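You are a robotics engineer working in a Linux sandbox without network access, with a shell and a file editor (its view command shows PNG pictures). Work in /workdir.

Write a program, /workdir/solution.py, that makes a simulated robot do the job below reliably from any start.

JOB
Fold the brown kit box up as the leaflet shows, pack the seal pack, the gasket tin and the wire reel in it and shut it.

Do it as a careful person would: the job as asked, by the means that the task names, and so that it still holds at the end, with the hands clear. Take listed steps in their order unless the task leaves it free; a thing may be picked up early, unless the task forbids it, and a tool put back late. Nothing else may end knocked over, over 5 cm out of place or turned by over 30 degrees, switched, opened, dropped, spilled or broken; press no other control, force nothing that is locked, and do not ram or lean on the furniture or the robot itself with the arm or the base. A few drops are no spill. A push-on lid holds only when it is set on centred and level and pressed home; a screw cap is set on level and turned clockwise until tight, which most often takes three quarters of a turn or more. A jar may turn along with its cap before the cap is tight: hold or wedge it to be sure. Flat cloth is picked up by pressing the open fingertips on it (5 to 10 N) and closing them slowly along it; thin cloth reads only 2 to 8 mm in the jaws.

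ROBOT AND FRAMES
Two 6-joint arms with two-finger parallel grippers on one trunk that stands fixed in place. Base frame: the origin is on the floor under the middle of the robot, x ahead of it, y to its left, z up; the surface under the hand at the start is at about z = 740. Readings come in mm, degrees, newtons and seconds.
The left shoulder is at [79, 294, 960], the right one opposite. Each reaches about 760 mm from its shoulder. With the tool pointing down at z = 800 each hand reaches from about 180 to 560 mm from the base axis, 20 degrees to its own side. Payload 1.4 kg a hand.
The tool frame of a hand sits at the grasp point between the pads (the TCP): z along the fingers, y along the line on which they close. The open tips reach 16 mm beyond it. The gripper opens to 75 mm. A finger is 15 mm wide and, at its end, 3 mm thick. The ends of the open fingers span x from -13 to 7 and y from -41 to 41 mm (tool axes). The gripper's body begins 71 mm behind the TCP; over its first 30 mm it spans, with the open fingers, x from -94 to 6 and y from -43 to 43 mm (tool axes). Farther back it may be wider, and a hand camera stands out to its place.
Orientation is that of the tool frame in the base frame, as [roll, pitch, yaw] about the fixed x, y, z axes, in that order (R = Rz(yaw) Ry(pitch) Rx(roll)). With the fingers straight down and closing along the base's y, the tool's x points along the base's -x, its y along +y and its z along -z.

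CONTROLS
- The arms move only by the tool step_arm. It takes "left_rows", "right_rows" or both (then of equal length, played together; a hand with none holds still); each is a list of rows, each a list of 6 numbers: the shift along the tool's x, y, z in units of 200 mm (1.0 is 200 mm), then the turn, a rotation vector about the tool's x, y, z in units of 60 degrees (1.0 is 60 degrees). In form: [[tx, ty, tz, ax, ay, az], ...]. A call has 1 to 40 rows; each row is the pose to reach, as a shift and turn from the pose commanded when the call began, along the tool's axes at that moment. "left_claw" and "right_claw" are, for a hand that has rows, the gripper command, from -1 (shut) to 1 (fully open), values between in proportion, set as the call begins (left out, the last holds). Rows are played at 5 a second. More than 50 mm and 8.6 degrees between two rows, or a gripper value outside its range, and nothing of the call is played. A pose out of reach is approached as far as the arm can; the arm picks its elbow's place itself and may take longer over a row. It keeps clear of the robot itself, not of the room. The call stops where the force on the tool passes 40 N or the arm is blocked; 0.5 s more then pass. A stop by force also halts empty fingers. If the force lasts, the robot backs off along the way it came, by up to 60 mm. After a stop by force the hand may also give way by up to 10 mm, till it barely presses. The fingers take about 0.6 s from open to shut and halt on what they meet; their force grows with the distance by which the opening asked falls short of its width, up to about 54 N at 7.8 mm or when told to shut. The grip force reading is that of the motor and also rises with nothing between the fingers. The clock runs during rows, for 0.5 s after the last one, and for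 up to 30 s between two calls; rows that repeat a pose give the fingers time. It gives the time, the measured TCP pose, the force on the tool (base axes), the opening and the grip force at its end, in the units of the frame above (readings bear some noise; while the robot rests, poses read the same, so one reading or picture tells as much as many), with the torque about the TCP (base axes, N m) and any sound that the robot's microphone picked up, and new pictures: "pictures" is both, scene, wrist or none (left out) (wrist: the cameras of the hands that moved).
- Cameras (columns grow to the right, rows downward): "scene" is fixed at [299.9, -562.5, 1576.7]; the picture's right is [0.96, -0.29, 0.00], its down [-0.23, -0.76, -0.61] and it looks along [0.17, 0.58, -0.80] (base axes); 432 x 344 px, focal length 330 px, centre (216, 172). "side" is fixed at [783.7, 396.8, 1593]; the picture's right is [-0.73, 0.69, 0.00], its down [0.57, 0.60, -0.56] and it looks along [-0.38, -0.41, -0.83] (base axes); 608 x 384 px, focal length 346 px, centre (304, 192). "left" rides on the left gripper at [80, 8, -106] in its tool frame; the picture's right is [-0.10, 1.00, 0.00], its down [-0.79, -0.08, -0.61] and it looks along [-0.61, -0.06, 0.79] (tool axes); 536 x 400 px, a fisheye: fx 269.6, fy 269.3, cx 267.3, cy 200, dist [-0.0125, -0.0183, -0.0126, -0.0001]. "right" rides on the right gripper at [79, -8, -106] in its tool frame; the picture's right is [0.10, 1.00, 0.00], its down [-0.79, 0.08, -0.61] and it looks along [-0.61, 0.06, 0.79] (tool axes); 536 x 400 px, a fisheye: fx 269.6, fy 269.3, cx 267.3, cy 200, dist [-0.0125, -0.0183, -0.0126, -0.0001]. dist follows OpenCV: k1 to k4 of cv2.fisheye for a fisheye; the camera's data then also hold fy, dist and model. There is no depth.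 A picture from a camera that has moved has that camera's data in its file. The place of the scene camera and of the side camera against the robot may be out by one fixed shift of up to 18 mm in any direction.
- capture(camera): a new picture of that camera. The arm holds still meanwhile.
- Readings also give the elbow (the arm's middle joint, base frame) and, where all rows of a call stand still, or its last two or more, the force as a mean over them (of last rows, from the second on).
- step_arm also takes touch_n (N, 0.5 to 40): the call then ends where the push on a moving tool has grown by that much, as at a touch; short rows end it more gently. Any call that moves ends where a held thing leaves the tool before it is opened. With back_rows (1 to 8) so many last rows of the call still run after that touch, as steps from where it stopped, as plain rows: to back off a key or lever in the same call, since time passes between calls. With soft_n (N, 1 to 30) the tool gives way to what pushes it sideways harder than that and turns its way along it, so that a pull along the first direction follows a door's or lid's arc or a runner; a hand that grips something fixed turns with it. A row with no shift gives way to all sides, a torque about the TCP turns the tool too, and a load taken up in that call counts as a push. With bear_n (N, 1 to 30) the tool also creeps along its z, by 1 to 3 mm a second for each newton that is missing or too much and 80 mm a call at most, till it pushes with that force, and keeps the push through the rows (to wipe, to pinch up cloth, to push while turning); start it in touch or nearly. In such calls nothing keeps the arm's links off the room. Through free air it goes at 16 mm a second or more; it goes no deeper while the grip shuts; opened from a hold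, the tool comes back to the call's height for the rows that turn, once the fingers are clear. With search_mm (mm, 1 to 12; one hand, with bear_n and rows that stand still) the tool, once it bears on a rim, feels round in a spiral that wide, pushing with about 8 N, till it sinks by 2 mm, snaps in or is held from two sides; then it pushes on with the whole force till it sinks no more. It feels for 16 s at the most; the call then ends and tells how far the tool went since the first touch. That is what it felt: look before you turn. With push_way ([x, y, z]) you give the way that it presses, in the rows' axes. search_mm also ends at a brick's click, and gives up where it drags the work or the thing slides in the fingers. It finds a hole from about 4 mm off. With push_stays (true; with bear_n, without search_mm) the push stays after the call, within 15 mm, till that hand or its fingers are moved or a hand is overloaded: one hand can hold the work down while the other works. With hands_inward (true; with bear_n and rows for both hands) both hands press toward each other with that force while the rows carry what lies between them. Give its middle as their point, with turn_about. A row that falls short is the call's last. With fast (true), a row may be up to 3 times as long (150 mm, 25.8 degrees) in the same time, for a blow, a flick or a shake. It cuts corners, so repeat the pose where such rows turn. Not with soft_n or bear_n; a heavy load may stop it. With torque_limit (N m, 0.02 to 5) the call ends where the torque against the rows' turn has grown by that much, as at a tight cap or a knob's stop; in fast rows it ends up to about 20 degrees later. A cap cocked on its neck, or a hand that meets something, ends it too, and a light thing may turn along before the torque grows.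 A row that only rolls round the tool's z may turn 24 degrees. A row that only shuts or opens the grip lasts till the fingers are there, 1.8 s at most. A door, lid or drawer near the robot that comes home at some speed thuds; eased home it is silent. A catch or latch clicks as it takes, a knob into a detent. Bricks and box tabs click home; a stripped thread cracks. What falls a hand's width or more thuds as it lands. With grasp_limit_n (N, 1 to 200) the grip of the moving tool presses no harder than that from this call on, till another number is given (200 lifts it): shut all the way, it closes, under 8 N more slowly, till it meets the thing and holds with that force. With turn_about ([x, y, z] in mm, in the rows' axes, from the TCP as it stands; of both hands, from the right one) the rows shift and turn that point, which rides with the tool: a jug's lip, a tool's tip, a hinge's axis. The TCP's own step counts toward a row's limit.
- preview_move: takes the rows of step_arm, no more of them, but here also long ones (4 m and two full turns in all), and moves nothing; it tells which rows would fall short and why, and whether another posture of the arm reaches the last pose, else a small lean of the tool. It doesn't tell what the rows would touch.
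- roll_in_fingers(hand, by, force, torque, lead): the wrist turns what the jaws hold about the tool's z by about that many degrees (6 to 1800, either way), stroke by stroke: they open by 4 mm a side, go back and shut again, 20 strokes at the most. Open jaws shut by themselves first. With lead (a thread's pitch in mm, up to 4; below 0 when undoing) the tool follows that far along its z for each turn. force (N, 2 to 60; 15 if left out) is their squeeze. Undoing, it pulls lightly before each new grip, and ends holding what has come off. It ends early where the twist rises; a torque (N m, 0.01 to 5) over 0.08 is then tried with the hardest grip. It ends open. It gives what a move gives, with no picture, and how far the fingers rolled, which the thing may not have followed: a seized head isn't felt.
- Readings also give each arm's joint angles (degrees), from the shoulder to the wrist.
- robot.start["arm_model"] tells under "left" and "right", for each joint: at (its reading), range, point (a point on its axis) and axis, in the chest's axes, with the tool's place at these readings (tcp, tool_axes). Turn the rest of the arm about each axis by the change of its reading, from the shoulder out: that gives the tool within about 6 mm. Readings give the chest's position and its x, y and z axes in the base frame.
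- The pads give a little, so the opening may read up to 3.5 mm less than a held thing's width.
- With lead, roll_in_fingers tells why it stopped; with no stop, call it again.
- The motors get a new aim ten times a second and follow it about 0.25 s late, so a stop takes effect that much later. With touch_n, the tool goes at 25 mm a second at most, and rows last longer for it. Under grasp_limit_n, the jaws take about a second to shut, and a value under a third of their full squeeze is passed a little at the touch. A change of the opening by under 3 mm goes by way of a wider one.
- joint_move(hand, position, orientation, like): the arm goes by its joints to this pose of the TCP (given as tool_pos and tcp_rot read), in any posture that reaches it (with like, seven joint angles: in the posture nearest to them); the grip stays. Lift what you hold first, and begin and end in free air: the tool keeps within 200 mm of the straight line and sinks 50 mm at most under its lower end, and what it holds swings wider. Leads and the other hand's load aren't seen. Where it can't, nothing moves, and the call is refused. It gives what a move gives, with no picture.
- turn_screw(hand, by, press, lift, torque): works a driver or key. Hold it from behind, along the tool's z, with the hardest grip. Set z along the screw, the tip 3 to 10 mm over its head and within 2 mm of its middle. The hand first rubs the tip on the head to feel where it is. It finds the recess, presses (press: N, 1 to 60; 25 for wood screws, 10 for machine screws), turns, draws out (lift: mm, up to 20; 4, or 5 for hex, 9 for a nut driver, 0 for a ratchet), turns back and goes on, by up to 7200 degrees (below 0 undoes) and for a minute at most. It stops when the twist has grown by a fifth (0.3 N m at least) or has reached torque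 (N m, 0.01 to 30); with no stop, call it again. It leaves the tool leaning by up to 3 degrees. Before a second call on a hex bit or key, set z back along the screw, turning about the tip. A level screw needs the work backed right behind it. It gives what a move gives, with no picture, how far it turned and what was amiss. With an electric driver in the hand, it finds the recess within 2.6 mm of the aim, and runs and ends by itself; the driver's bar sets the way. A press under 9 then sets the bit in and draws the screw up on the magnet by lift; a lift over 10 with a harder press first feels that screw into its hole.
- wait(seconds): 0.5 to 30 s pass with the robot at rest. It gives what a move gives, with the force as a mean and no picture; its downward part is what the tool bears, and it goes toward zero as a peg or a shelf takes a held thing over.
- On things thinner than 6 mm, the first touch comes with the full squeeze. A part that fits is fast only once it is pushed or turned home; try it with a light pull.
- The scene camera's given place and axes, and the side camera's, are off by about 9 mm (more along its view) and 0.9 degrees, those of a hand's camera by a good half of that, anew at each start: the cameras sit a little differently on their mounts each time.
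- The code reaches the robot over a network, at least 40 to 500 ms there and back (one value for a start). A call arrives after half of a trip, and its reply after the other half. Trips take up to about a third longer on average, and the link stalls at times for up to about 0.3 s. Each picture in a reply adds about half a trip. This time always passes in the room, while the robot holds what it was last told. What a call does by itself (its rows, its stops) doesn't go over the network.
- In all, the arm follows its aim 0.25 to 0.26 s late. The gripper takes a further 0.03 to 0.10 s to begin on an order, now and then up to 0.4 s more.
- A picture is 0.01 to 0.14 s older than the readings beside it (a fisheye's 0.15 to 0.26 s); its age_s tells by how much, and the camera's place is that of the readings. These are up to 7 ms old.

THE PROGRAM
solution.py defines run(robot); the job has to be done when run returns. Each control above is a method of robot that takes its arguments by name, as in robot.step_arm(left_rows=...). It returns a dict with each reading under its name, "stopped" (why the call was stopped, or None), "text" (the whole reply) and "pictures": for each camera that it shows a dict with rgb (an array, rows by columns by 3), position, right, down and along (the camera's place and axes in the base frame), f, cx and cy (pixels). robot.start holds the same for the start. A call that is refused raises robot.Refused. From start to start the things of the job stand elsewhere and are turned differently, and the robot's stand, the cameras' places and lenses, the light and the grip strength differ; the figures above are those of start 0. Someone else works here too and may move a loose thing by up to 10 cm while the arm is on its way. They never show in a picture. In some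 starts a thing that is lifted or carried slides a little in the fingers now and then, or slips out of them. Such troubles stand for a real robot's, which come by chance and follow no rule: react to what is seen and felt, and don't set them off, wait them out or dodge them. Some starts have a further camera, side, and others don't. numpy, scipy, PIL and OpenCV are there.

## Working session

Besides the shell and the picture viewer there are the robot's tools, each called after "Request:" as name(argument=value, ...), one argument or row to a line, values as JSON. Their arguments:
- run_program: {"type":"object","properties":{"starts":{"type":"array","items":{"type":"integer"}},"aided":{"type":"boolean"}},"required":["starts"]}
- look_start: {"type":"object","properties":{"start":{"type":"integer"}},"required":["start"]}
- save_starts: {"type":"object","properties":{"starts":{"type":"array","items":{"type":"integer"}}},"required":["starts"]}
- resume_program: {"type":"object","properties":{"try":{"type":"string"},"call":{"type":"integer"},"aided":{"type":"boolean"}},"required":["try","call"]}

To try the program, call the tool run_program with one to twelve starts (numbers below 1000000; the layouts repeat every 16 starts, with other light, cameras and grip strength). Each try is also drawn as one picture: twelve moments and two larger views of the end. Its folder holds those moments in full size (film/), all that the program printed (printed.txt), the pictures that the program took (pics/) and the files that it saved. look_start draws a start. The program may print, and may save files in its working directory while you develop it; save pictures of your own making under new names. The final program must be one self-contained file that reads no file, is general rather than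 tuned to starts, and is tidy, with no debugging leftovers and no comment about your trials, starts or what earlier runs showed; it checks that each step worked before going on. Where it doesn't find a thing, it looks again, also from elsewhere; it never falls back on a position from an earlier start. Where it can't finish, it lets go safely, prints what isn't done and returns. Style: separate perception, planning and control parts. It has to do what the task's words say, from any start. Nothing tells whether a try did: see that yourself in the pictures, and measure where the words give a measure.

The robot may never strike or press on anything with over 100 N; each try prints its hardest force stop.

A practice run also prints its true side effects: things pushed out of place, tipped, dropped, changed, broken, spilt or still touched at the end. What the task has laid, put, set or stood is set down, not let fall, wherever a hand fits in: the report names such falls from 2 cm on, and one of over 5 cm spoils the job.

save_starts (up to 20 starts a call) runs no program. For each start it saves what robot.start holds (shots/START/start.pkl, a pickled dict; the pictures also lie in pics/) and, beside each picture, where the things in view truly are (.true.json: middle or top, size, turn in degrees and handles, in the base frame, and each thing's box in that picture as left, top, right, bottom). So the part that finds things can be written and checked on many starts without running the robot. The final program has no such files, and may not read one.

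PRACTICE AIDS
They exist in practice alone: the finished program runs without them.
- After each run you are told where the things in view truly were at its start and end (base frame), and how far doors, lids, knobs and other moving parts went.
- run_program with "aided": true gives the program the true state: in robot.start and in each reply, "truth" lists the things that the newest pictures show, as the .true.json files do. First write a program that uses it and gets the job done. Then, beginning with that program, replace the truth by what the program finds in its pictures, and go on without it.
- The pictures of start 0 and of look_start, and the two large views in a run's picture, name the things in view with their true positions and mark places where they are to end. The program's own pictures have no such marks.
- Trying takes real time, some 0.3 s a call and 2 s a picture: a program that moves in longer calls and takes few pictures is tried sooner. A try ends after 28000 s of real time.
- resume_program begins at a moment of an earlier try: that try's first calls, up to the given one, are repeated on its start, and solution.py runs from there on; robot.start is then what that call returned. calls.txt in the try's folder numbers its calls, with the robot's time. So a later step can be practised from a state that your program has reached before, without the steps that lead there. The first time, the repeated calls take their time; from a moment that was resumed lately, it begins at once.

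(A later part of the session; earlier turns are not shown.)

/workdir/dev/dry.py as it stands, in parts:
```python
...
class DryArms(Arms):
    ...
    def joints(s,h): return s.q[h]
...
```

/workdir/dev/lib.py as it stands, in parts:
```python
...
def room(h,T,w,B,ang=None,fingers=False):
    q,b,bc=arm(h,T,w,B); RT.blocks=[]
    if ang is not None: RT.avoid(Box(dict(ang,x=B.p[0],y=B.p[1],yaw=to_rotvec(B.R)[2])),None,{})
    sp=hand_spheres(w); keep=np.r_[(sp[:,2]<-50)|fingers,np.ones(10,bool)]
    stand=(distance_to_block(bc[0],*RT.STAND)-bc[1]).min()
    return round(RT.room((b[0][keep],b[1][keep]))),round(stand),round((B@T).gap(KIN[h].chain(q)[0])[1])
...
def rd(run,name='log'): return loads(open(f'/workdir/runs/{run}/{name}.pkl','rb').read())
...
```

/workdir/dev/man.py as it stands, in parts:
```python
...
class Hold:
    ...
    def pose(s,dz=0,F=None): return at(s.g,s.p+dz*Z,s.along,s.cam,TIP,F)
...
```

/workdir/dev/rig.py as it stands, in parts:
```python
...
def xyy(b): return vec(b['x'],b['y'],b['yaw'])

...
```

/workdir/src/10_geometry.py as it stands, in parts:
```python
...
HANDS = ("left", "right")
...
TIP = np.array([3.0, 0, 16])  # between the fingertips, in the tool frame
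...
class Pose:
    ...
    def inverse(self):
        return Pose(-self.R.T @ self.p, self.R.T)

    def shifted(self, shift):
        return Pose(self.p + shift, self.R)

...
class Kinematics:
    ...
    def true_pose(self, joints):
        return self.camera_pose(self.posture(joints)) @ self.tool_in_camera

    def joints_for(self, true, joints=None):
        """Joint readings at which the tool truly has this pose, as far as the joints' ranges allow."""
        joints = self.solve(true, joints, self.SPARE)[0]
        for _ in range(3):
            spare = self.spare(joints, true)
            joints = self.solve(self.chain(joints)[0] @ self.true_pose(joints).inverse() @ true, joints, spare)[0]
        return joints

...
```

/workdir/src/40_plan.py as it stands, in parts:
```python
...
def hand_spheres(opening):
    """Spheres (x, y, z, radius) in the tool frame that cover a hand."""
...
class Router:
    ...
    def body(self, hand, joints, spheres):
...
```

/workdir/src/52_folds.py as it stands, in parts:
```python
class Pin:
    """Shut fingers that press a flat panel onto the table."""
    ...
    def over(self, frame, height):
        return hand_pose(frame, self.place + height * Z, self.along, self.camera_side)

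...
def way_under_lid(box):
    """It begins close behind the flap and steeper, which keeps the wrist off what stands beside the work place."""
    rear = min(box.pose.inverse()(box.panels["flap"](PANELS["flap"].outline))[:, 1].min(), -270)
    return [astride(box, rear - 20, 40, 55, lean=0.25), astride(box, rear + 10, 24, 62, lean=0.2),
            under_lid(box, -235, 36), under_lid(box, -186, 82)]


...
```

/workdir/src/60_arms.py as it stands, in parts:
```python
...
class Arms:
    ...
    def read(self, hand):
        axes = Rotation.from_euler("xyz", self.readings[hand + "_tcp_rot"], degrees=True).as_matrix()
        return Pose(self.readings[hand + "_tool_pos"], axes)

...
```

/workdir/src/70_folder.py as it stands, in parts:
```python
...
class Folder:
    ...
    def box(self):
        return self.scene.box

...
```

```bash
cd /workdir; f() { grep -vE "anchor|^  # .*left the tool" | sed -E "s/\['(play|check|approach|follow).*//; s/; the commanded.*//; s/ err [-0-9.,]+//" | cut -c1-150; }; for s in 75 76; do echo "--- $s"; sed -n '/== 13/,$p' runs/075_start$s/dev.txt | f; done
```

```text
--- 75
== 13 pack the items call 507 real 1899
DROP at [-33.6  71.2 103.6]
  MISHAP ('dropped',) 
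[522] t1233 n2 q0.80 at 412,43,-7.9 BW=7/8 LID=19/nan
  close 100 [273. 295.] -> [376.1 309.9 760. ] 0.17 standing true [366.  32. 753.] tilt 180
  close 108 [486. 303.] -> [389.  192.2 771. ] 0.27 standing true [366.  32. 753.] tilt 180
  close 110 [367.2  26.4] -> [366.   25.2 750. ] 0.72  true [366.  32. 753.] tilt 180
[543] n12 seal pack [366.   25.2] true [366.  32. 753.]
  confirm 0.70
  close 113 [382.5  71.5] -> [382.5  70.4 750. ] 0.80  true [381.  77. 753.] tilt 180
[558] n2 seal pack [382.5  70.4] true [381.  77. 753.]
DROP at [ 43.5 255.   88.3]
  MISHAP ('dropped',) 
  # 567 ['stopped in row 13 (left hand): the force on the tool changed by as much as was asked
  MISHAP ("stopped in row 13 (left hand): the force on the tool changed by as much as was asked
[575] t1360 n2 q0.77 at 412,43,-8.0 BW=8/nan LID=19/18
[577] n1 gasket tin [468. 294.] true [461. 298. 749.]
[590] n1 gasket tin [454.  64.] true [453.  73. 752.]
DROP at [  96.3 -252.2  148.1]
  MISHAP ('dropped',) 
  # 598 ['heard: thud, thud']
[605] t1426 n2 q0.82 at 406,47,-13.6 BW=6/6 LID=14/14
  close 124 [ 340. -471.] -> [ 231.2 -354.1  761.7] 0.16 standing true [2168. -255.   22.] tilt 90
  close 132 [460.8 485.1] -> [463.2 521.6 749.5] 0.42  true [2168. -255.   22.] tilt 90
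[622] n10 wire reel [463.2 521.6] true [2168. -255.   22.]
  confirm 0.37
  close 135 [411.9   8.7] -> [414.   12.5 749.5] 0.37  true [2168. -255.   22.] tilt 90
  close 143 [ 468.  -666.7] -> [ 467.9 -649.7  761.7] 0.31 standing true [2168. -255.   22.] tilt 90
  close 151 [386.2 233.7] -> [327.9 151.5 761.7] 0.15 standing true [2168. -255.   22.] tilt 90
  close 159 [ 467.1 -647.2] -> [ 467.6 -644.5  761.7] 0.26 standing true [2168. -255.   22.] tilt 90
FAILED the wire reel was not found [2168. -255.   22.] 90
== 14 open call 677 real 2678
[680] t1638 n2 q0.78 at 408,47,-13.8 BW=5/6 LID=15/14 FL=50/nan nW=90/nan fW=92/92
== 15 check the lid call 680 real 2690
[683] t1642 n2 q0.77 at 408,47,-13.7 BW=5/6 LID=15/14 FL=50/nan nW=90/nan fW=92/92
== 16 shut the lid call 683 real 2698
[709] t1701 n4 q0.75 at 412,49,-11.8 BW=1/2 LID=10/9 FL=71/72
  MISHAP ('the flap does not go in',) ['tuck_flap:2154', 'shut:2109', 'attempt:2266', 'improve:2276']
[741] t1773 n4 q0.69 at 410,53,-12.5 BW=49/52 LID=53/50 FL=40/45
[768] t1836 n2 q0.71 at 409,64,-13.0 BW=95/88 LID=83/94 FL=62/86 nBE=86/90 fBE=86/90
== end 17 call 768 clock 1836 real 2995
--- 76
== 13 pack the items call 422 real 1725
DROP at [-30.9  87.7  99. ]
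  MISHAP ('dropped',) 
  # 431 ['stopped in row 9 (left hand): the force on the tool changed by as much as was asked
  MISHAP ("stopped in row 9 (left hand): the force on the tool changed by as much as was asked
[439] t1008 n2 q0.75 at 411,20,-0.8 BW=9/nan LID=19/19
  close 82 [343. 303.] -> [378.  175.8 771. ] 0.19 standing true [404. 143. 760.] tilt 90
  close 90 [401. 153.] -> [393.5 142.8 760. ] 0.57 standing true [404. 143. 760.] tilt 90
[456] n10 seal pack [390.4 133.3] true [404. 143. 760.]
  TOPPLE seal pack
  close 92 [390.4 133.3] -> [410.  194.1 760. ] 0.49 standing true [421. 193. 760.] tilt 90
  close 94 [406.9 184.6] -> [410.  194.4 760. ] 0.54 standing true [421. 193. 760.] tilt 90
[467] n4 seal pack [406.6 185. ] true [421. 193. 760.]
  TOPPLE seal pack
  close 96 [406.6 185. ] -> [423.6 234.4 760. ] 0.49 standing true [434. 234. 760.] tilt 90
[474] n2 seal pack [421.4 224.7] true [434. 234. 760.]
  TOPPLE seal pack
  close 98 [421.4 224.7] -> [428.8 276.7 760. ] 0.54 standing true [439. 276. 760.] tilt 90
  close 100 [427.9 286.7] -> [429.3 277.2 760. ] 0.46 standing true [439. 276. 760.] tilt 90
[485] n4 seal pack [428.4 287.2] true [439. 276. 760.]
  TOPPLE seal pack
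  close 103 [435. 241.] -> [434.5 224.7 760. ] 0.50 standing true [445. 225. 760.] tilt 90
[494] n3 seal pack [433.6 234.7] true [445. 225. 760.]
  TOPPLE seal pack
  close 106 [441. 189.] -> [440.8 172.7 760. ] 0.55 standing true [451. 173. 760.] tilt 90
[503] n3 seal pack [440.3 182.7] true [451. 173. 760.]
  TOPPLE seal pack
  close 109 [443. 136.] -> [443.9 120.  760. ] 0.68 standing true [455. 120. 760.] tilt 90
[512] n3 seal pack [442.7 129.9] true [455. 120. 760.]
FAILED the seal pack could not be moved [455. 120. 760.] 90
DROP at [125.2 234.1  88.1]
  MISHAP ('dropped',) 
  # 522 ['stopped in row 13 (left hand): the force on the tool changed by as much as was asked
  MISHAP ("stopped in row 13 (left hand): the force on the tool changed by as much as was asked
[530] t1191 n2 q0.77 at 411,19,-0.9 BW=8/nan LID=20/19
[534] n2 gasket tin [531. 257.] true [541. 256. 749.]
[549] n1 gasket tin [451.  48.] true [461.  49. 752.]
DROP at [ -93.8 -415.7   97.3]
  MISHAP ('dropped',) 
  # 558 ['stopped in row 16 (right hand): the force on the tool changed by as much as was asked
  MISHAP ("stopped in row 16 (right hand): the force on the tool changed by as much as was asked
[566] t1253 n2 q0.75 at 411,19,-0.9 BW=9/nan LID=19/nan
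[568] n1 wire reel [ 309. -397.] true [ 322. -396.  823.]
[582] n1 wire reel [419. -16.] true [430. -15. 752.]
== 14 open call 582 real 2286
[585] t1301 n2 q0.75 at 411,20,-0.8 BW=9/9 LID=19/nan FL=54/53 nW=93/92 fW=91/nan
OPEN WING 1
== 15 check the lid call 595 real 2366
[602] t1337 n4 q0.73 at 409,22,-3.4 BW=7/6 LID=21/22 FL=54/53 nW=117/92 fW=37/35
[616] t1371 n2 q0.70 at 408,22,-3.4 BW=25/23 LID=21/23 FL=5/5 nW=117/92
[632] t1410 n2 q0.74 at 408,20,-4.5 BW=20/nan LID=18/22 nW=117/92 fW=77/77
[648] t1448 n2 q0.75 at 407,20,-5.5 BW=20/nan LID=15/20 nW=117/92 fW=90/90
[660] t1472 n2 q0.75 at 408,19,-5.3 BW=9/nan LID=18/19 FL=53/54 nW=117/92
== 16 shut the lid call 660 real 2684
  GAP 661 left [33.9  5.5]
[686] t1526 n2 q0.63 at 409,36,-7.8 WT=80/94 IW=99/86 BW=86/88 LID=89/95 FL=86/85 nBE=85/90 nW=117/91 fBE=85/90
== end 17 call 686 clock 1526 real 2798
```

```bash
cd /workdir; f() { grep -vE "anchor|^  # .*left the tool" | sed -E "s/\['(play|check|approach|follow).*//; s/; the commanded.*//; s/ err [-0-9.,]+//" | cut -c1-150; }; for s in 82 85; do echo "--- $s"; sed -n '/== 13/,$p' runs/075_start$s/dev.txt | f | head -62; done
```

```text
--- 82
== 13 pack the items call 421 real 1710
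  confirm 0.00
  MISHAP ('the item is not there',) 
[427] t1031 n2 q0.75 at 416,13,-5.2 BW=8/7 LID=20/21
[431] n2 seal pack [266. 394.] true [250. 399. 750.]
DROP at [-5.8 95.2 98.3]
  MISHAP ('dropped',) 
  # 440 ['stopped in row 8 (left hand): the force on the tool changed by as much as was asked
  MISHAP ("stopped in row 8 (left hand): the force on the tool changed by as much as was asked
[448] t1073 n2 q0.75 at 416,14,-4.9 BW=8/nan LID=20/20
  close 89 [265. 394.] -> [377.5 456.6 750. ] 0.29  true [409.  60. 753.] tilt 180
  GAP 462 left [11.8  1.8]
  close 97 [631. 550.] -> [613. 474. 750.] 0.31  true [409.  60. 753.] tilt 180
  close 99 [ 471.5 -628.4] -> [ 448.9 -603.3  771. ] 0.37 standing true [409.  60. 753.] tilt 180
  close 107 [627. 547.] -> [700. 599. 750.] 0.26  true [409.  60. 753.] tilt 180
  close 109 [ 468.6 -647.9] -> [ 448.8 -606.8  771. ] 0.31 standing true [409.  60. 753.] tilt 180
  GAP 498 left [12.7  1.3]
  close 117 [635. 551.] -> [625. 462. 750.] 0.22  true [409.  60. 753.] tilt 180
  close 119 [410.   44.5] -> [409.5  46.1 750. ] 0.81  true [409.  60. 753.] tilt 180
[503] n32 seal pack [409.5  46.1] true [409.  60. 753.]
  confirm 0.66
  close 122 [385.2  40.9] -> [386.5  43.5 750. ] 0.80  true [386.  57. 753.] tilt 180
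[518] n2 seal pack [386.5  43.5] true [386.  57. 753.]
DROP at [61.6 57.9 97.1]
  MISHAP ('dropped',) 
  # 527 ['stopped in row 15 (left hand): the force on the tool changed by as much as was asked
  MISHAP ("stopped in row 15 (left hand): the force on the tool changed by as much as was asked
[535] t1330 n2 q0.74 at 421,16,-5.8 BW=9/nan LID=18/18
  close 127 [500. 289.] -> [382.  160.7 763.6] 0.23 standing true [487.  63. 752.] tilt 0
[550] n9 gasket tin [487.  44.] true [487.  63. 752.]
  GAP 556 left [13.9  1.9]
[563] n1 gasket tin [465.  46.] true [466.  63. 752.]
[576] n1 gasket tin [463.  43.] true [463.  60. 752.]
DROP at [  2.8 -14.3 105.3]
  MISHAP ('dropped',) 
  # 585 ['stopped in row 13 (right hand): the force on the tool changed by as much as was asked
  MISHAP ("stopped in row 13 (right hand): the force on the tool changed by as much as was asked
[593] t1451 n2 q0.74 at 410,61,-33.2 BW=8/7 LID=13/14 fBE=88/74
  close 143 [ 257. -345.] -> [ 224.4 -248.   761.7] 0.17 standing true [411.  32. 752.] tilt 0
[608] n9 wire reel [411.  17.] true [411.  32. 752.]
[621] n1 wire reel [404.  24.] true [404.  39. 752.]
== 14 open call 621 real 2618
[624] t1516 n2 q0.65 at 411,64,-33.0 BW=7/7 LID=15/14 FL=52/nan nW=91/nan fBE=88/74 fW=93/92
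== 15 check the lid call 624 real 2628
[627] t1520 n2 q0.65 at 411,65,-33.0 BW=6/7 LID=15/14 FL=51/nan nW=92/nan fBE=88/74 fW=93/92
== 16 shut the lid call 627 real 2637
  # 628 ["right hand out of reach, approached as far as the arm can: row 19 (row 19: the arm would meet the robot's body"]
  MISHAP ('out of reach',) 
  # 632 ["right hand out of reach, approached as far as the arm can: row 1 (row 1: the arm would meet the robot's body; "]
  MISHAP ('out of reach',) 
  GAP 635 left [8.5 1.1]
  GAP 638 left [9.1 1. ]
[640] t1544 n4 q0.69 at 418,114,-43.2 BW=8/6 LID=16/17 FL=50/53 fBE=87/75
  # 641 ["right hand out of reach, approached as far as the arm can: row 23 (row 23: the arm would meet the robot's body"]
  MISHAP ('out of reach',) 
  GAP 648 left [23.2  5.1]
  GAP 651 left [25.6  4.6]
[653] t1575 n4 q0.67 at 418,114,-43.3 BW=6/5 LID=9/10 FL=53/53 fBE=87/75
  # 654 ["right hand out of reach, approached as far as the arm can: row 21 (row 21: the arm would meet the robot's body"]
  MISHAP ('out of reach',) 
  GAP 661 left [47.3 11.8]
  GAP 664 left [47.3 11.3]
--- 85
== 13 pack the items call 435 real 1713
DROP at [-24.8  94.1  99.5]
  MISHAP ('dropped',) 
  # 444 ['stopped in row 10 (left hand): the force on the tool changed by as much as was asked
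  MISHAP ("stopped in row 10 (left hand): the force on the tool changed by as much as was asked
[452] t1025 n2 q0.74 at 452,29,-4.8 BW=9/nan LID=21/nan
  close 80 [419. 333.] -> [410. 204. 760.] 0.19 standing true [417. 334. 750.] tilt 0
  GAP 468 right [8.5 0.6]
  close 88 [ 632. -696.] -> [ 716.8 -663.4  750. ] 0.34  true [417. 334. 750.] tilt 0
  close 90 [ 663.2 -662.9] -> [ 707.2 -662.4  750. ] 0.23  true [417. 334. 750.] tilt 0
  close 98 [400. 410.] -> [398. 411. 750.] 0.20  true [417. 334. 750.] tilt 0
  close 100 [456.4 158.4] -> [456.8 158.3 750. ] 0.72  true [417. 334. 750.] tilt 0
[490] n22 seal pack [456.8 158.3] true [417. 334. 750.]
  confirm 0.77
  close 103 [420.6  55.2] -> [420.8  56.7 750. ] 0.78  true [417. 334. 750.] tilt 0
[505] n2 seal pack [420.8  56.7] true [417. 334. 750.]
DROP at [44.5 70.1 95.8]
  MISHAP ('dropped',) 
  # 516 ['stopped in row 8 (left hand): the force on the tool changed by as much as was asked
  MISHAP ("stopped in row 8 (left hand): the force on the tool changed by as much as was asked
[524] t1227 n2 q0.73 at 452,26,-5.0 BW=9/nan LID=20/nan
  close 108 [400. 407.] -> [355.1 333.4 763.6] 0.16 standing true [395. 415. 749.] tilt 0
  close 116 [505. 119.] -> [501.5  65.  763.6] 0.23 standing true [395. 415. 749.] tilt 0
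  close 118 [ 387.6 -671.4] -> [ 354.7 -577.6  763.6] 0.14 standing true [395. 415. 749.] tilt 0
  close 126 [503.  56.] -> [498.   82.1 763.6] 0.50 standing true [395. 415. 749.] tilt 0
[558] n20 gasket tin [496.7  72.7] true [395. 415. 749.]
  TOPPLE gasket tin
  close 128 [496.7  72.7] -> [504.8 130.4 763.6] 0.46 standing true [395. 415. 749.] tilt 0
  close 130 [503.6 121. ] -> [506.  130.1 763.6] 0.38 standing true [395. 415. 749.] tilt 0
  close 138 [524. 153.] -> [450.  104.  763.6] 0.30 standing true [395. 415. 749.] tilt 0
  close 140 [350.3  28.4] -> [424.8 101.2 763.6] 0.27 standing true [395. 415. 749.] tilt 0
  close 148 [509. 109.] -> [505.5 129.9 763.6] 0.53 standing true [395. 415. 749.] tilt 0
[599] n22 gasket tin [504.2 120.5] true [395. 415. 749.]
  TOPPLE gasket tin
  close 150 [504.2 120.5] -> [511.2 179.5 763.6] 0.40 standing true [395. 415. 749.] tilt 0
  close 158 [532. 209.] -> [514.  167.5 763.6] 0.26 standing true [395. 415. 749.] tilt 0
  close 160 [514.  193.5] -> [455.1 146.6 763.6] 0.27 standing true [395. 415. 749.] tilt 0
  close 168 [516. 164.] -> [443.2 148.  763.6] 0.32 standing true [395. 415. 749.] tilt 0
  close 170 [442.  148.9] -> [511.7 181.  763.6] 0.37 standing true [395. 415. 749.] tilt 0
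  close 178 [538. 209.] -> [512.8 166.8 763.6] 0.31 standing true [395. 415. 749.] tilt 0
  close 180 [ 393.8 -657.6] -> [ 323.1 -612.5  763.6] 0.19 standing true [395. 415. 749.] tilt 0
FAILED the gasket tin was not found [395. 415. 749.] 0
  MISHAP ('the item is not in the hand',) 
[668] t1617 n2 q0.83 at 471,113,4.2 BW=10/10 LID=19/19
[672] n2 wire reel [ 431. -487.] true [ 443. -484.  749.]
DROP at [ 23.6  64.7 170.8]
  # 680 ['heard: thud']
  MISHAP ('dropped',) 
  # 682 ['stopped in row 1 (right hand): the force on the tool changed by as much as was asked
  MISHAP ("stopped in row 1 (right hand): the force on the tool changed by as much as was asked
[690] t1670 n2 q0.74 at 472,112,3.7 BW=10/10 LID=19/nan
  close 190 [ 434. -485.] -> [ 322.6 -513.6  761.7] 0.16 standing true [490.  88. 752.] tilt 180
[705] n9 wire reel [488.  83.] true [490.  88. 752.]
[718] n1 wire reel [487.  75.] true [489.  81. 752.]
== 14 open call 718 real 3064
[721] t1723 n2 q0.75 at 471,114,4.0 BW=10/10 LID=19/19 FL=53/53 nW=92/92 fW=91/nan
OPEN WING -1
== 15 check the lid call 731 real 3112
[738] t1757 n4 q0.76 at 477,108,-0.6 BW=7/5 LID=20/22 FL=53/53 nW=57/58 fW=93/nan
[755] t1793 n4 q0.76 at 476,108,-0.6 BW=20/18 LID=20/23 FL=-3/-2
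[771] t1832 n2 q0.77 at 477,108,-1.5 BW=19/17 LID=20/23 nW=92/92
[787] t1870 n2 q0.76 at 477,107,-2.0 BW=20/18 LID=20/22 fW=91/93
```

```bash
cd /workdir; cat > /tmp/q.py <<'E'
exec(open('/workdir/dev/lib.py').read())
for run in sys.argv[1:]:
    job=rd(run,'state_16')[0]; S=job.scene; A=job.arms; box=S.box; print(run,xyy(box),box['back wall'],box['lid'])
    backstop = Pin("left", 0, 87, (0.08, -0.55, -1), force=14, floor=0)
    g={"left": backstop.over(box.pose, 25).shifted(box.pose.R @ (12 * Y)),"right": way_under_lid(box)[0]}
    plan=A.router.plan({h:A.joints(h) for h in HANDS},{h:A.kinematics[h].joints_for(p) for h,p in g.items()},{h:hand_spheres(0) for h in HANDS})
    for h in HANDS[1:]:
        print(h,[(round(A.router.room(A.router.body(h,q,hand_spheres(0)))),*box.pose.inverse()(A.kinematics[h].true_pose(q)(TIP)).round().astype(int).tolist()) for q in plan[h][-10:]])
    print([round(A.router.room(A.router.body('right',A.kinematics['right'].joints_for(p),hand_spheres(0)))) for p in way_under_lid(box)])
E
python3 /tmp/q.py 075_start75 075_start77; sed -n 683,709p runs/075_start75/calls.txt | tr '\n' ';'; echo;  f() { grep -vE "anchor|^  # .*(left the tool|as much as)|as much as|'dropped'" | sed -E "s/\['(play|check|approach|follow).*//; s/; the commanded.*//; s/ err [-0-9.,]+//" | cut -c1-130; }; for s in 77 79 80 86; do echo "--- $s"; sed -n '/== 13/,$p' runs/075_start$s/dev.txt | f | grep -v close; done
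```

```text
075_start75 [407.9  47.  -13.7] 5.060602209197183 15.237012417931792
right [(-7, 63, -226, 49), (-6, 58, -238, 43), (-9, 53, -250, 39), (-9, 47, -260, 36), (-3, 41, -270, 34), (9, 34, -279, 33), (19, 26, -287, 33), (12, 18, -295, 35), (-1, 9, -301, 37), (-15, 0, -307, 40)]
[-15, -1, -7, -14]
075_start77 [414.1  57.   -4.9] 8.443269080942807 18.752828128405792
right [(36, -22, -269, 156), (33, -16, -273, 153), (31, -11, -279, 151), (32, -6, -286, 149), (34, -1, -294, 148), (21, 2, -294, 126), (19, 4, -294, 104), (23, 4, -294, 82), (27, 3, -294, 61), (34, 0, -293, 40)]
[34, 17, 14, -13]
683 1642.3 s capture;684 1648.5 s step_arm;685 1652.2 s step_arm;686 1654.7 s step_arm;687 1658.1 s step_arm;688 1659.2 s step_arm;689 1660.6 s step_arm;690 1662.2 s step_arm;691 1663.6 s step_arm;692 1665.0 s step_arm;693 1667.4 s step_arm;694 1673.2 s wait;695 1674.5 s step_arm;696 1676.7 s step_arm;697 1679.3 s step_arm;698 1681.0 s step_arm;699 1683.0 s step_arm;700 1685.0 s step_arm;701 1686.5 s step_arm;702 1690.1 s step_arm;703 1693.0 s step_arm;704 1694.8 s step_arm;705 1695.0 s capture;706 1695.4 s capture;707 1701.2 s step_arm;708 1701.4 s capture;709 1701.8 s capture;
--- 77
== 13 pack the items call 400 real 1595
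DROP at [-26.1  55.6  98.3]
[417] t1035 n2 q0.80 at 408,54,-2.5 BW=8/nan LID=20/20
[472] n32 seal pack [386.5  83.3] true [406.  81. 753.]
  confirm 0.69
[487] n2 seal pack [376.4  80.5] true [395.  78. 753.]
DROP at [54.8 77.8 96.2]
[504] t1305 n2 q0.77 at 415,57,-5.0 BW=8/nan LID=19/18
[512] n4 gasket tin [470.  209.2] true [491. 205. 749.]
  confirm 0.65
[527] n2 gasket tin [456.8  82.4] true [475.  81. 752.]
DROP at [  96.1 -542.8  132.7]
  # 534 ['heard: thud']
[542] t1388 n2 q0.78 at 414,56,-5.1 BW=8/nan LID=19/18
[546] n2 wire reel [ 486. -542.] true [ 501. -548.  749.]
  MISHAP ('stopped in row 5 (right hand): the held thing left the tool
  MISHAP ('the item is not in the hand',) 
[560] t1427 n2 q0.79 at 414,56,-5.0 BW=8/nan LID=19/18
[562] n1 wire reel [ 453. -523.] true [ 468. -528.  749.]
[575] n1 wire reel [423.  19.] true [441.  17. 752.]
== 14 open call 575 real 2425
[578] t1471 n2 q0.77 at 414,57,-4.9 BW=8/9 LID=19/nan FL=53/53 nW=93/93 fW=92/nan
== 15 check the lid call 578 real 2434
[581] t1474 n2 q0.78 at 414,57,-4.9 BW=8/nan LID=19/nan FL=53/53 nW=93/93 fW=92/nan
== 16 shut the lid call 581 real 2442
[607] t1536 n2 q0.65 at 413,66,-6.5 BW=85/88 LID=89/95 FL=86/85
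== end 17 call 607 clock 1536 real 2552
--- 79
== 13 pack the items call 414 real 1584
DROP at [-23.4  65.5  98.2]
[431] t974 n2 q0.76 at 411,10,-2.2 BW=5/nan LID=23/22
[486] n32 seal pack [392.4  44.7] true [395.  42. 753.]
  confirm 0.66
[501] n2 seal pack [378.7  37.6] true [382.  36. 753.]
DROP at [64.9 86.5 96.4]
[518] t1199 n2 q0.75 at 411,12,-2.5 BW=6/nan LID=22/20
[535] n10 gasket tin [486.  232.5] true [491. 226. 749.]
  confirm 0.54
[550] n2 gasket tin [451.2  41.6] true [455.  39. 752.]
DROP at [ -75.5 -389.1  154. ]
  # 557 ['heard: thud']
[567] t1309 n2 q0.75 at 411,13,-2.5 BW=6/nan LID=23/nan
[571] n2 wire reel [ 317. -373.] true [ 315. -374.  882.]
[585] n1 wire reel [421. -28.] true [424. -29. 752.]
== 14 open call 585 real 2350
[588] t1353 n2 q0.75 at 411,13,-2.5 BW=6/8 LID=23/nan FL=52/53 nW=92/92 fW=92/nan
== 15 check the lid call 588 real 2359
[591] t1356 n2 q0.75 at 411,13,-2.5 BW=6/nan LID=22/nan FL=52/53 nBE=83/87 nW=92/92 fW=92/nan
== 16 shut the lid call 591 real 2368
  MISHAP ('the flap does not go in',) ['tuck_flap:2154', 'shut:2109', 'attempt:2266', 'improve:2276']
[620] t1415 n2 q0.67 at 409,26,0.2 BW=87/88 LID=88/95 FL=73/85 nBE=85/89
== end 17 call 620 clock 1415 real 2482
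--- 80
== 13 pack the items call 405 real 1607
DROP at [-27.2  91.8  94.4]
[424] t997 n2 q0.75 at 451,29,-6.2 BW=9/nan LID=20/19
[432] n4 seal pack [470.  174.4] true [479. 173. 750.]
  confirm 0.70
[447] n2 seal pack [419.9  57.2] true [428.  56. 753.]
DROP at [ 87.9 196.5  88.3]
[465] t1084 n2 q0.75 at 451,29,-6.2 BW=9/nan LID=20/19
[469] n2 gasket tin [556. 218.] true [565. 217. 749.]
[482] n1 gasket tin [494.  55.] true [502.  54. 752.]
[496] n1 wire reel [459.  -8.] true [467.  -8. 752.]
== 14 open call 496 real 1894
[499] t1170 n2 q0.75 at 452,30,-6.0 BW=9/10 LID=19/nan FL=55/53 nBE=84/87 nW=92/92 fW=92/nan
OPEN WING 1
== 15 check the lid call 509 real 1951
[516] t1208 n4 q0.77 at 449,28,-7.9 BW=7/7 LID=21/22 FL=54/53 nW=91/92 fW=38/36
[530] t1241 n2 q0.71 at 449,29,-7.9 BW=21/22 LID=23/23 FL=3/3
[546] t1280 n2 q0.73 at 447,25,-9.4 BW=12/nan LID=21/22 fW=76/78
[562] t1318 n2 q0.73 at 447,25,-9.4 BW=9/nan LID=22/23 fW=92/93
[574] t1342 n2 q0.71 at 448,25,-9.3 BW=7/nan LID=21/21 FL=53/53
== 16 shut the lid call 574 real 2317
[601] t1399 n2 q0.65 at 450,36,-10.4 BW=89/88 LID=89/94 FL=80/86 nBE=84/90 fBE=86/90
== end 17 call 601 clock 1399 real 2449
--- 86
== 13 pack the items call 460 real 1839
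DROP at [-41.7  76.6 103.6]
[477] t1113 n2 q0.77 at 430,13,-0.3 BW=9/nan LID=19/nan
[485] n4 seal pack [368.4 170.8] true [295. 268. 750.]
  confirm 0.78
[500] n2 seal pack [395.6  40.5] true [295. 268. 750.]
DROP at [ 55.7 128.1  92.7]
[517] t1194 n2 q0.79 at 430,12,-0.3 BW=9/nan LID=19/nan
[532] n9 gasket tin [499. 150.] true [499. 295. 749.]
[545] n1 gasket tin [467.  40.] true [499. 295. 749.]
[558] n1 wire reel [441. -23.] true [445. -36. 752.]
== 14 open call 558 real 2162
[561] t1280 n2 q0.78 at 428,13,0.8 BW=9/9 LID=19/nan FL=54/54 nW=92/92 fW=92/nan
== 15 check the lid call 561 real 2172
[564] t1284 n2 q0.77 at 427,13,0.8 BW=9/nan LID=19/nan FL=54/54 nW=92/92 fW=93/nan
== 16 shut the lid call 564 real 2182
[590] t1341 n2 q0.64 at 427,14,-0.1 BW=89/88 LID=86/95 FL=73/85 nBE=85/90
== end 17 call 590 clock 1341 real 2332
```

```bash
cd /workdir && ls && wc -l src/*.py && cat src/60_arms.py
```

```text
dev
old
pics
runs
shots
solution.py
src
start0
v
   225 src/10_geometry.py
   132 src/20_box.py
   177 src/30_camera.py
   202 src/33_fit.py
    44 src/36_calibrate.py
   166 src/38_items.py
    78 src/39_tumbled.py
   132 src/40_plan.py
    62 src/50_views.py
   212 src/52_folds.py
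   102 src/55_handling.py
   146 src/60_arms.py
    60 src/65_eyes.py
    96 src/67_scene.py
   324 src/70_folder.py
    83 src/75_packer.py
   175 src/80_job.py
  2416 total


# ---------------------------------------------------------------- control: the arms

class Mishap(Exception):
    """A move went wrong; the step may be tried again."""


class Slipped(Mishap):
    """The robot stopped because what the jaws held has left them."""


class Failed(Exception):
    """The job can't be finished."""


class Arms:
    """Moves the tools along true poses, and tells where they are and what the cameras see."""

    def __init__(self, robot):
        self.robot = robot
        self.readings = {name: value for name, value in robot.start.items() if name != "pictures"}
        self.kinematics = {hand: Kinematics(robot.start, hand) for hand in HANDS}
        self.router = Router(self.kinematics)
        self.commanded = {hand: self.read(hand) for hand in HANDS}
        self.loads = dict.fromkeys(HANDS, np.zeros((0, 4)))
        self.adrift = set()
        self.clicks = 0
        for hand, kinematics in self.kinematics.items():
            kinematics.mount = self.read(hand).inverse() @ Camera(robot.start["pictures"][hand]).pose
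            kinematics.tool_in_camera = kinematics.mount.inverse()

    def call(self, control, **arguments):
        reply = getattr(self.robot, control)(**arguments)
        if "left_tool_pos" in reply:
            self.readings = reply
        self.clicks += reply["text"].count("click")
        return reply

    def read(self, hand):
        axes = Rotation.from_euler("xyz", self.readings[hand + "_tcp_rot"], degrees=True).as_matrix()
        return Pose(self.readings[hand + "_tool_pos"], axes)

    def joints(self, hand):
        kinematics = self.kinematics[hand]
        return kinematics.solve(self.read(hand), np.array(self.readings[hand + "_joint angles"])[kinematics.used])[0]

    def tool(self, hand):
        return self.kinematics[hand].true_pose(self.joints(hand))

    def opening(self, hand):
        return self.readings[hand + "_gripper_width"]

    def wait(self, seconds):
        self.call("wait", seconds=seconds)

    def spheres(self):
        """Centres and radii of spheres that cover both arms."""
        bodies = [self.router.body(hand, self.joints(hand), hand_spheres(self.opening(hand))) for hand in HANDS]
        return np.vstack([centres for centres, _ in bodies]), np.concatenate([radii for _, radii in bodies])

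    def follow(self, paths, openings=None, step=30, hold=0, **options):
        """Straight moves through lists of poses, both hands in time with each other."""
        length = max(len(path) for path in paths.values())
        commands = {}
        for hand, path in paths.items():
            kinematics, joints = self.kinematics[hand], self.joints(hand)
            commands[hand] = []
            for pose in path:
                joints = kinematics.joints_for(pose, joints)
                commands[hand].append(kinematics.pushing(joints, pose))
            commands[hand] = commands[hand] or [self.commanded[hand]]
            commands[hand] += commands[hand][-1:] * (max(length, 1) - len(commands[hand]))
        self.play(commands, openings or {}, step, hold, options)

    def steer(self, hand, stops, force, most):
        """Pushes the tips through poses, each with axes for the force, which is adapted to how far the tips lag."""
        for pose, axes in stops:
            for _ in range(3):
                self.follow({hand: [Push(pose, axes @ force)]}, step=8)
                lag = pose(TIP) - self.tool(hand)(TIP)
                force = force + 0.6 * axes.T @ self.kinematics[hand].force_for(self.joints(hand), lag)
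                force *= min(1, most / np.linalg.norm(force))
                if np.linalg.norm(lag) < 6:
                    break

    def travel(self, goals, openings=None, hold=1):
        """Brings hands to poses (None: to rest) along free paths. Jaws close as they set out, and open when they arrive."""
        closing = {hand: width for hand, width in (openings or {}).items() if width < self.opening(hand) + 3}
        opening = {hand: width for hand, width in (openings or {}).items() if hand not in closing}
        now = {hand: self.joints(hand) for hand in HANDS}
        goals = {hand: self.router.rest(hand) if pose is None else self.kinematics[hand].joints_for(pose)
                 for hand, pose in goals.items()}
        spheres = {hand: np.vstack([hand_spheres(closing.get(hand, self.opening(hand))), self.loads[hand]]) for hand in HANDS}
        plan = self.router.plan(now, goals, spheres)
        commands = {hand: [self.kinematics[hand].chain(joints)[0] for joints in plan[hand][1:]] for hand in goals}
        self.play(commands, closing, 48, 0 if opening else hold, {})
        for hand in self.adrift & set(goals):
            self.anchor(hand)
        if opening:
            self.follow(dict.fromkeys(opening, []), opening, hold=max(hold, 2))

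    def anchor(self, hand):
        """Rows count from the last command, which a stop leaves uncertain. This commands a hand's pose outright."""
        pose = self.commanded[hand]
        with suppress(self.robot.Refused):
            self.call("joint_move", hand=hand, position=pose.p.tolist(), like=list(self.readings[hand + "_joint angles"]),
                      orientation=Rotation.from_matrix(pose.R).as_euler("xyz", degrees=True).tolist())
            self.adrift.discard(hand)

    def withdraw(self, hand):
        """Eases a hand where it is, frees what it holds and draws it back."""
        here, width = self.tool(hand), self.opening(hand)
        for path, wider, hold in (([here], 40, 2), ([backed_off(here, 30), backed_off(here, 50).shifted(25 * Z)], 75, 0)):
            with suppress(Mishap):
                self.follow({hand: path}, {hand: min(75, width + wider) if width > 1 else 0}, 15, hold, grasp_limit_n=200)

    def let_go(self):
        """Withdraws both hands, the higher one first."""
        for hand in sorted(HANDS, key=lambda hand: -self.tool(hand).p[2]):
            self.withdraw(hand)

    def play(self, commands, openings, step, hold, options):
        rows = {hand: [] for hand in commands}
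        last = {hand: self.commanded[hand] for hand in commands}
        for poses in zip(*commands.values()):
            poses = dict(zip(commands, poses))
            count = max(math.ceil(max(np.divide(last[hand].gap(poses[hand]), (step, 8.4)))) for hand in poses) or 1
            for hand in poses:
                rows[hand] += [last[hand].towards(poses[hand], (k + 1) / count) for k in range(count)]
            last = poses
        rows = {hand: path + path[-1:] * hold for hand, path in rows.items()}
        for first in range(0, len(next(iter(rows.values()))), 40):
            arguments = dict(options)
            for hand, path in rows.items():
                moves = [self.commanded[hand].inverse() @ pose for pose in path[first:first + 40]]
                arguments[hand + "_rows"] = [np.r_[m.p / 200, to_rotvec(m.R) / 60].tolist() for m in moves]
                if hand in openings:
                    arguments[hand + "_claw"] = float(np.clip(openings[hand] / 37.5 - 1, -1, 1))
            reply = self.call("step_arm", **arguments)
            self.commanded.update({hand: path[first:first + 40][-1] for hand, path in rows.items()})
            short = [hand for hand in HANDS if reply["stopped"] or f"{hand} hand out of reach" in reply["text"]]
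            if short:
                self.commanded.update({hand: self.read(hand) for hand in short})
                self.adrift.update(short)
                raise (Slipped if "left the tool" in reply["text"] else Mishap)(reply["stopped"] or "out of reach")
```

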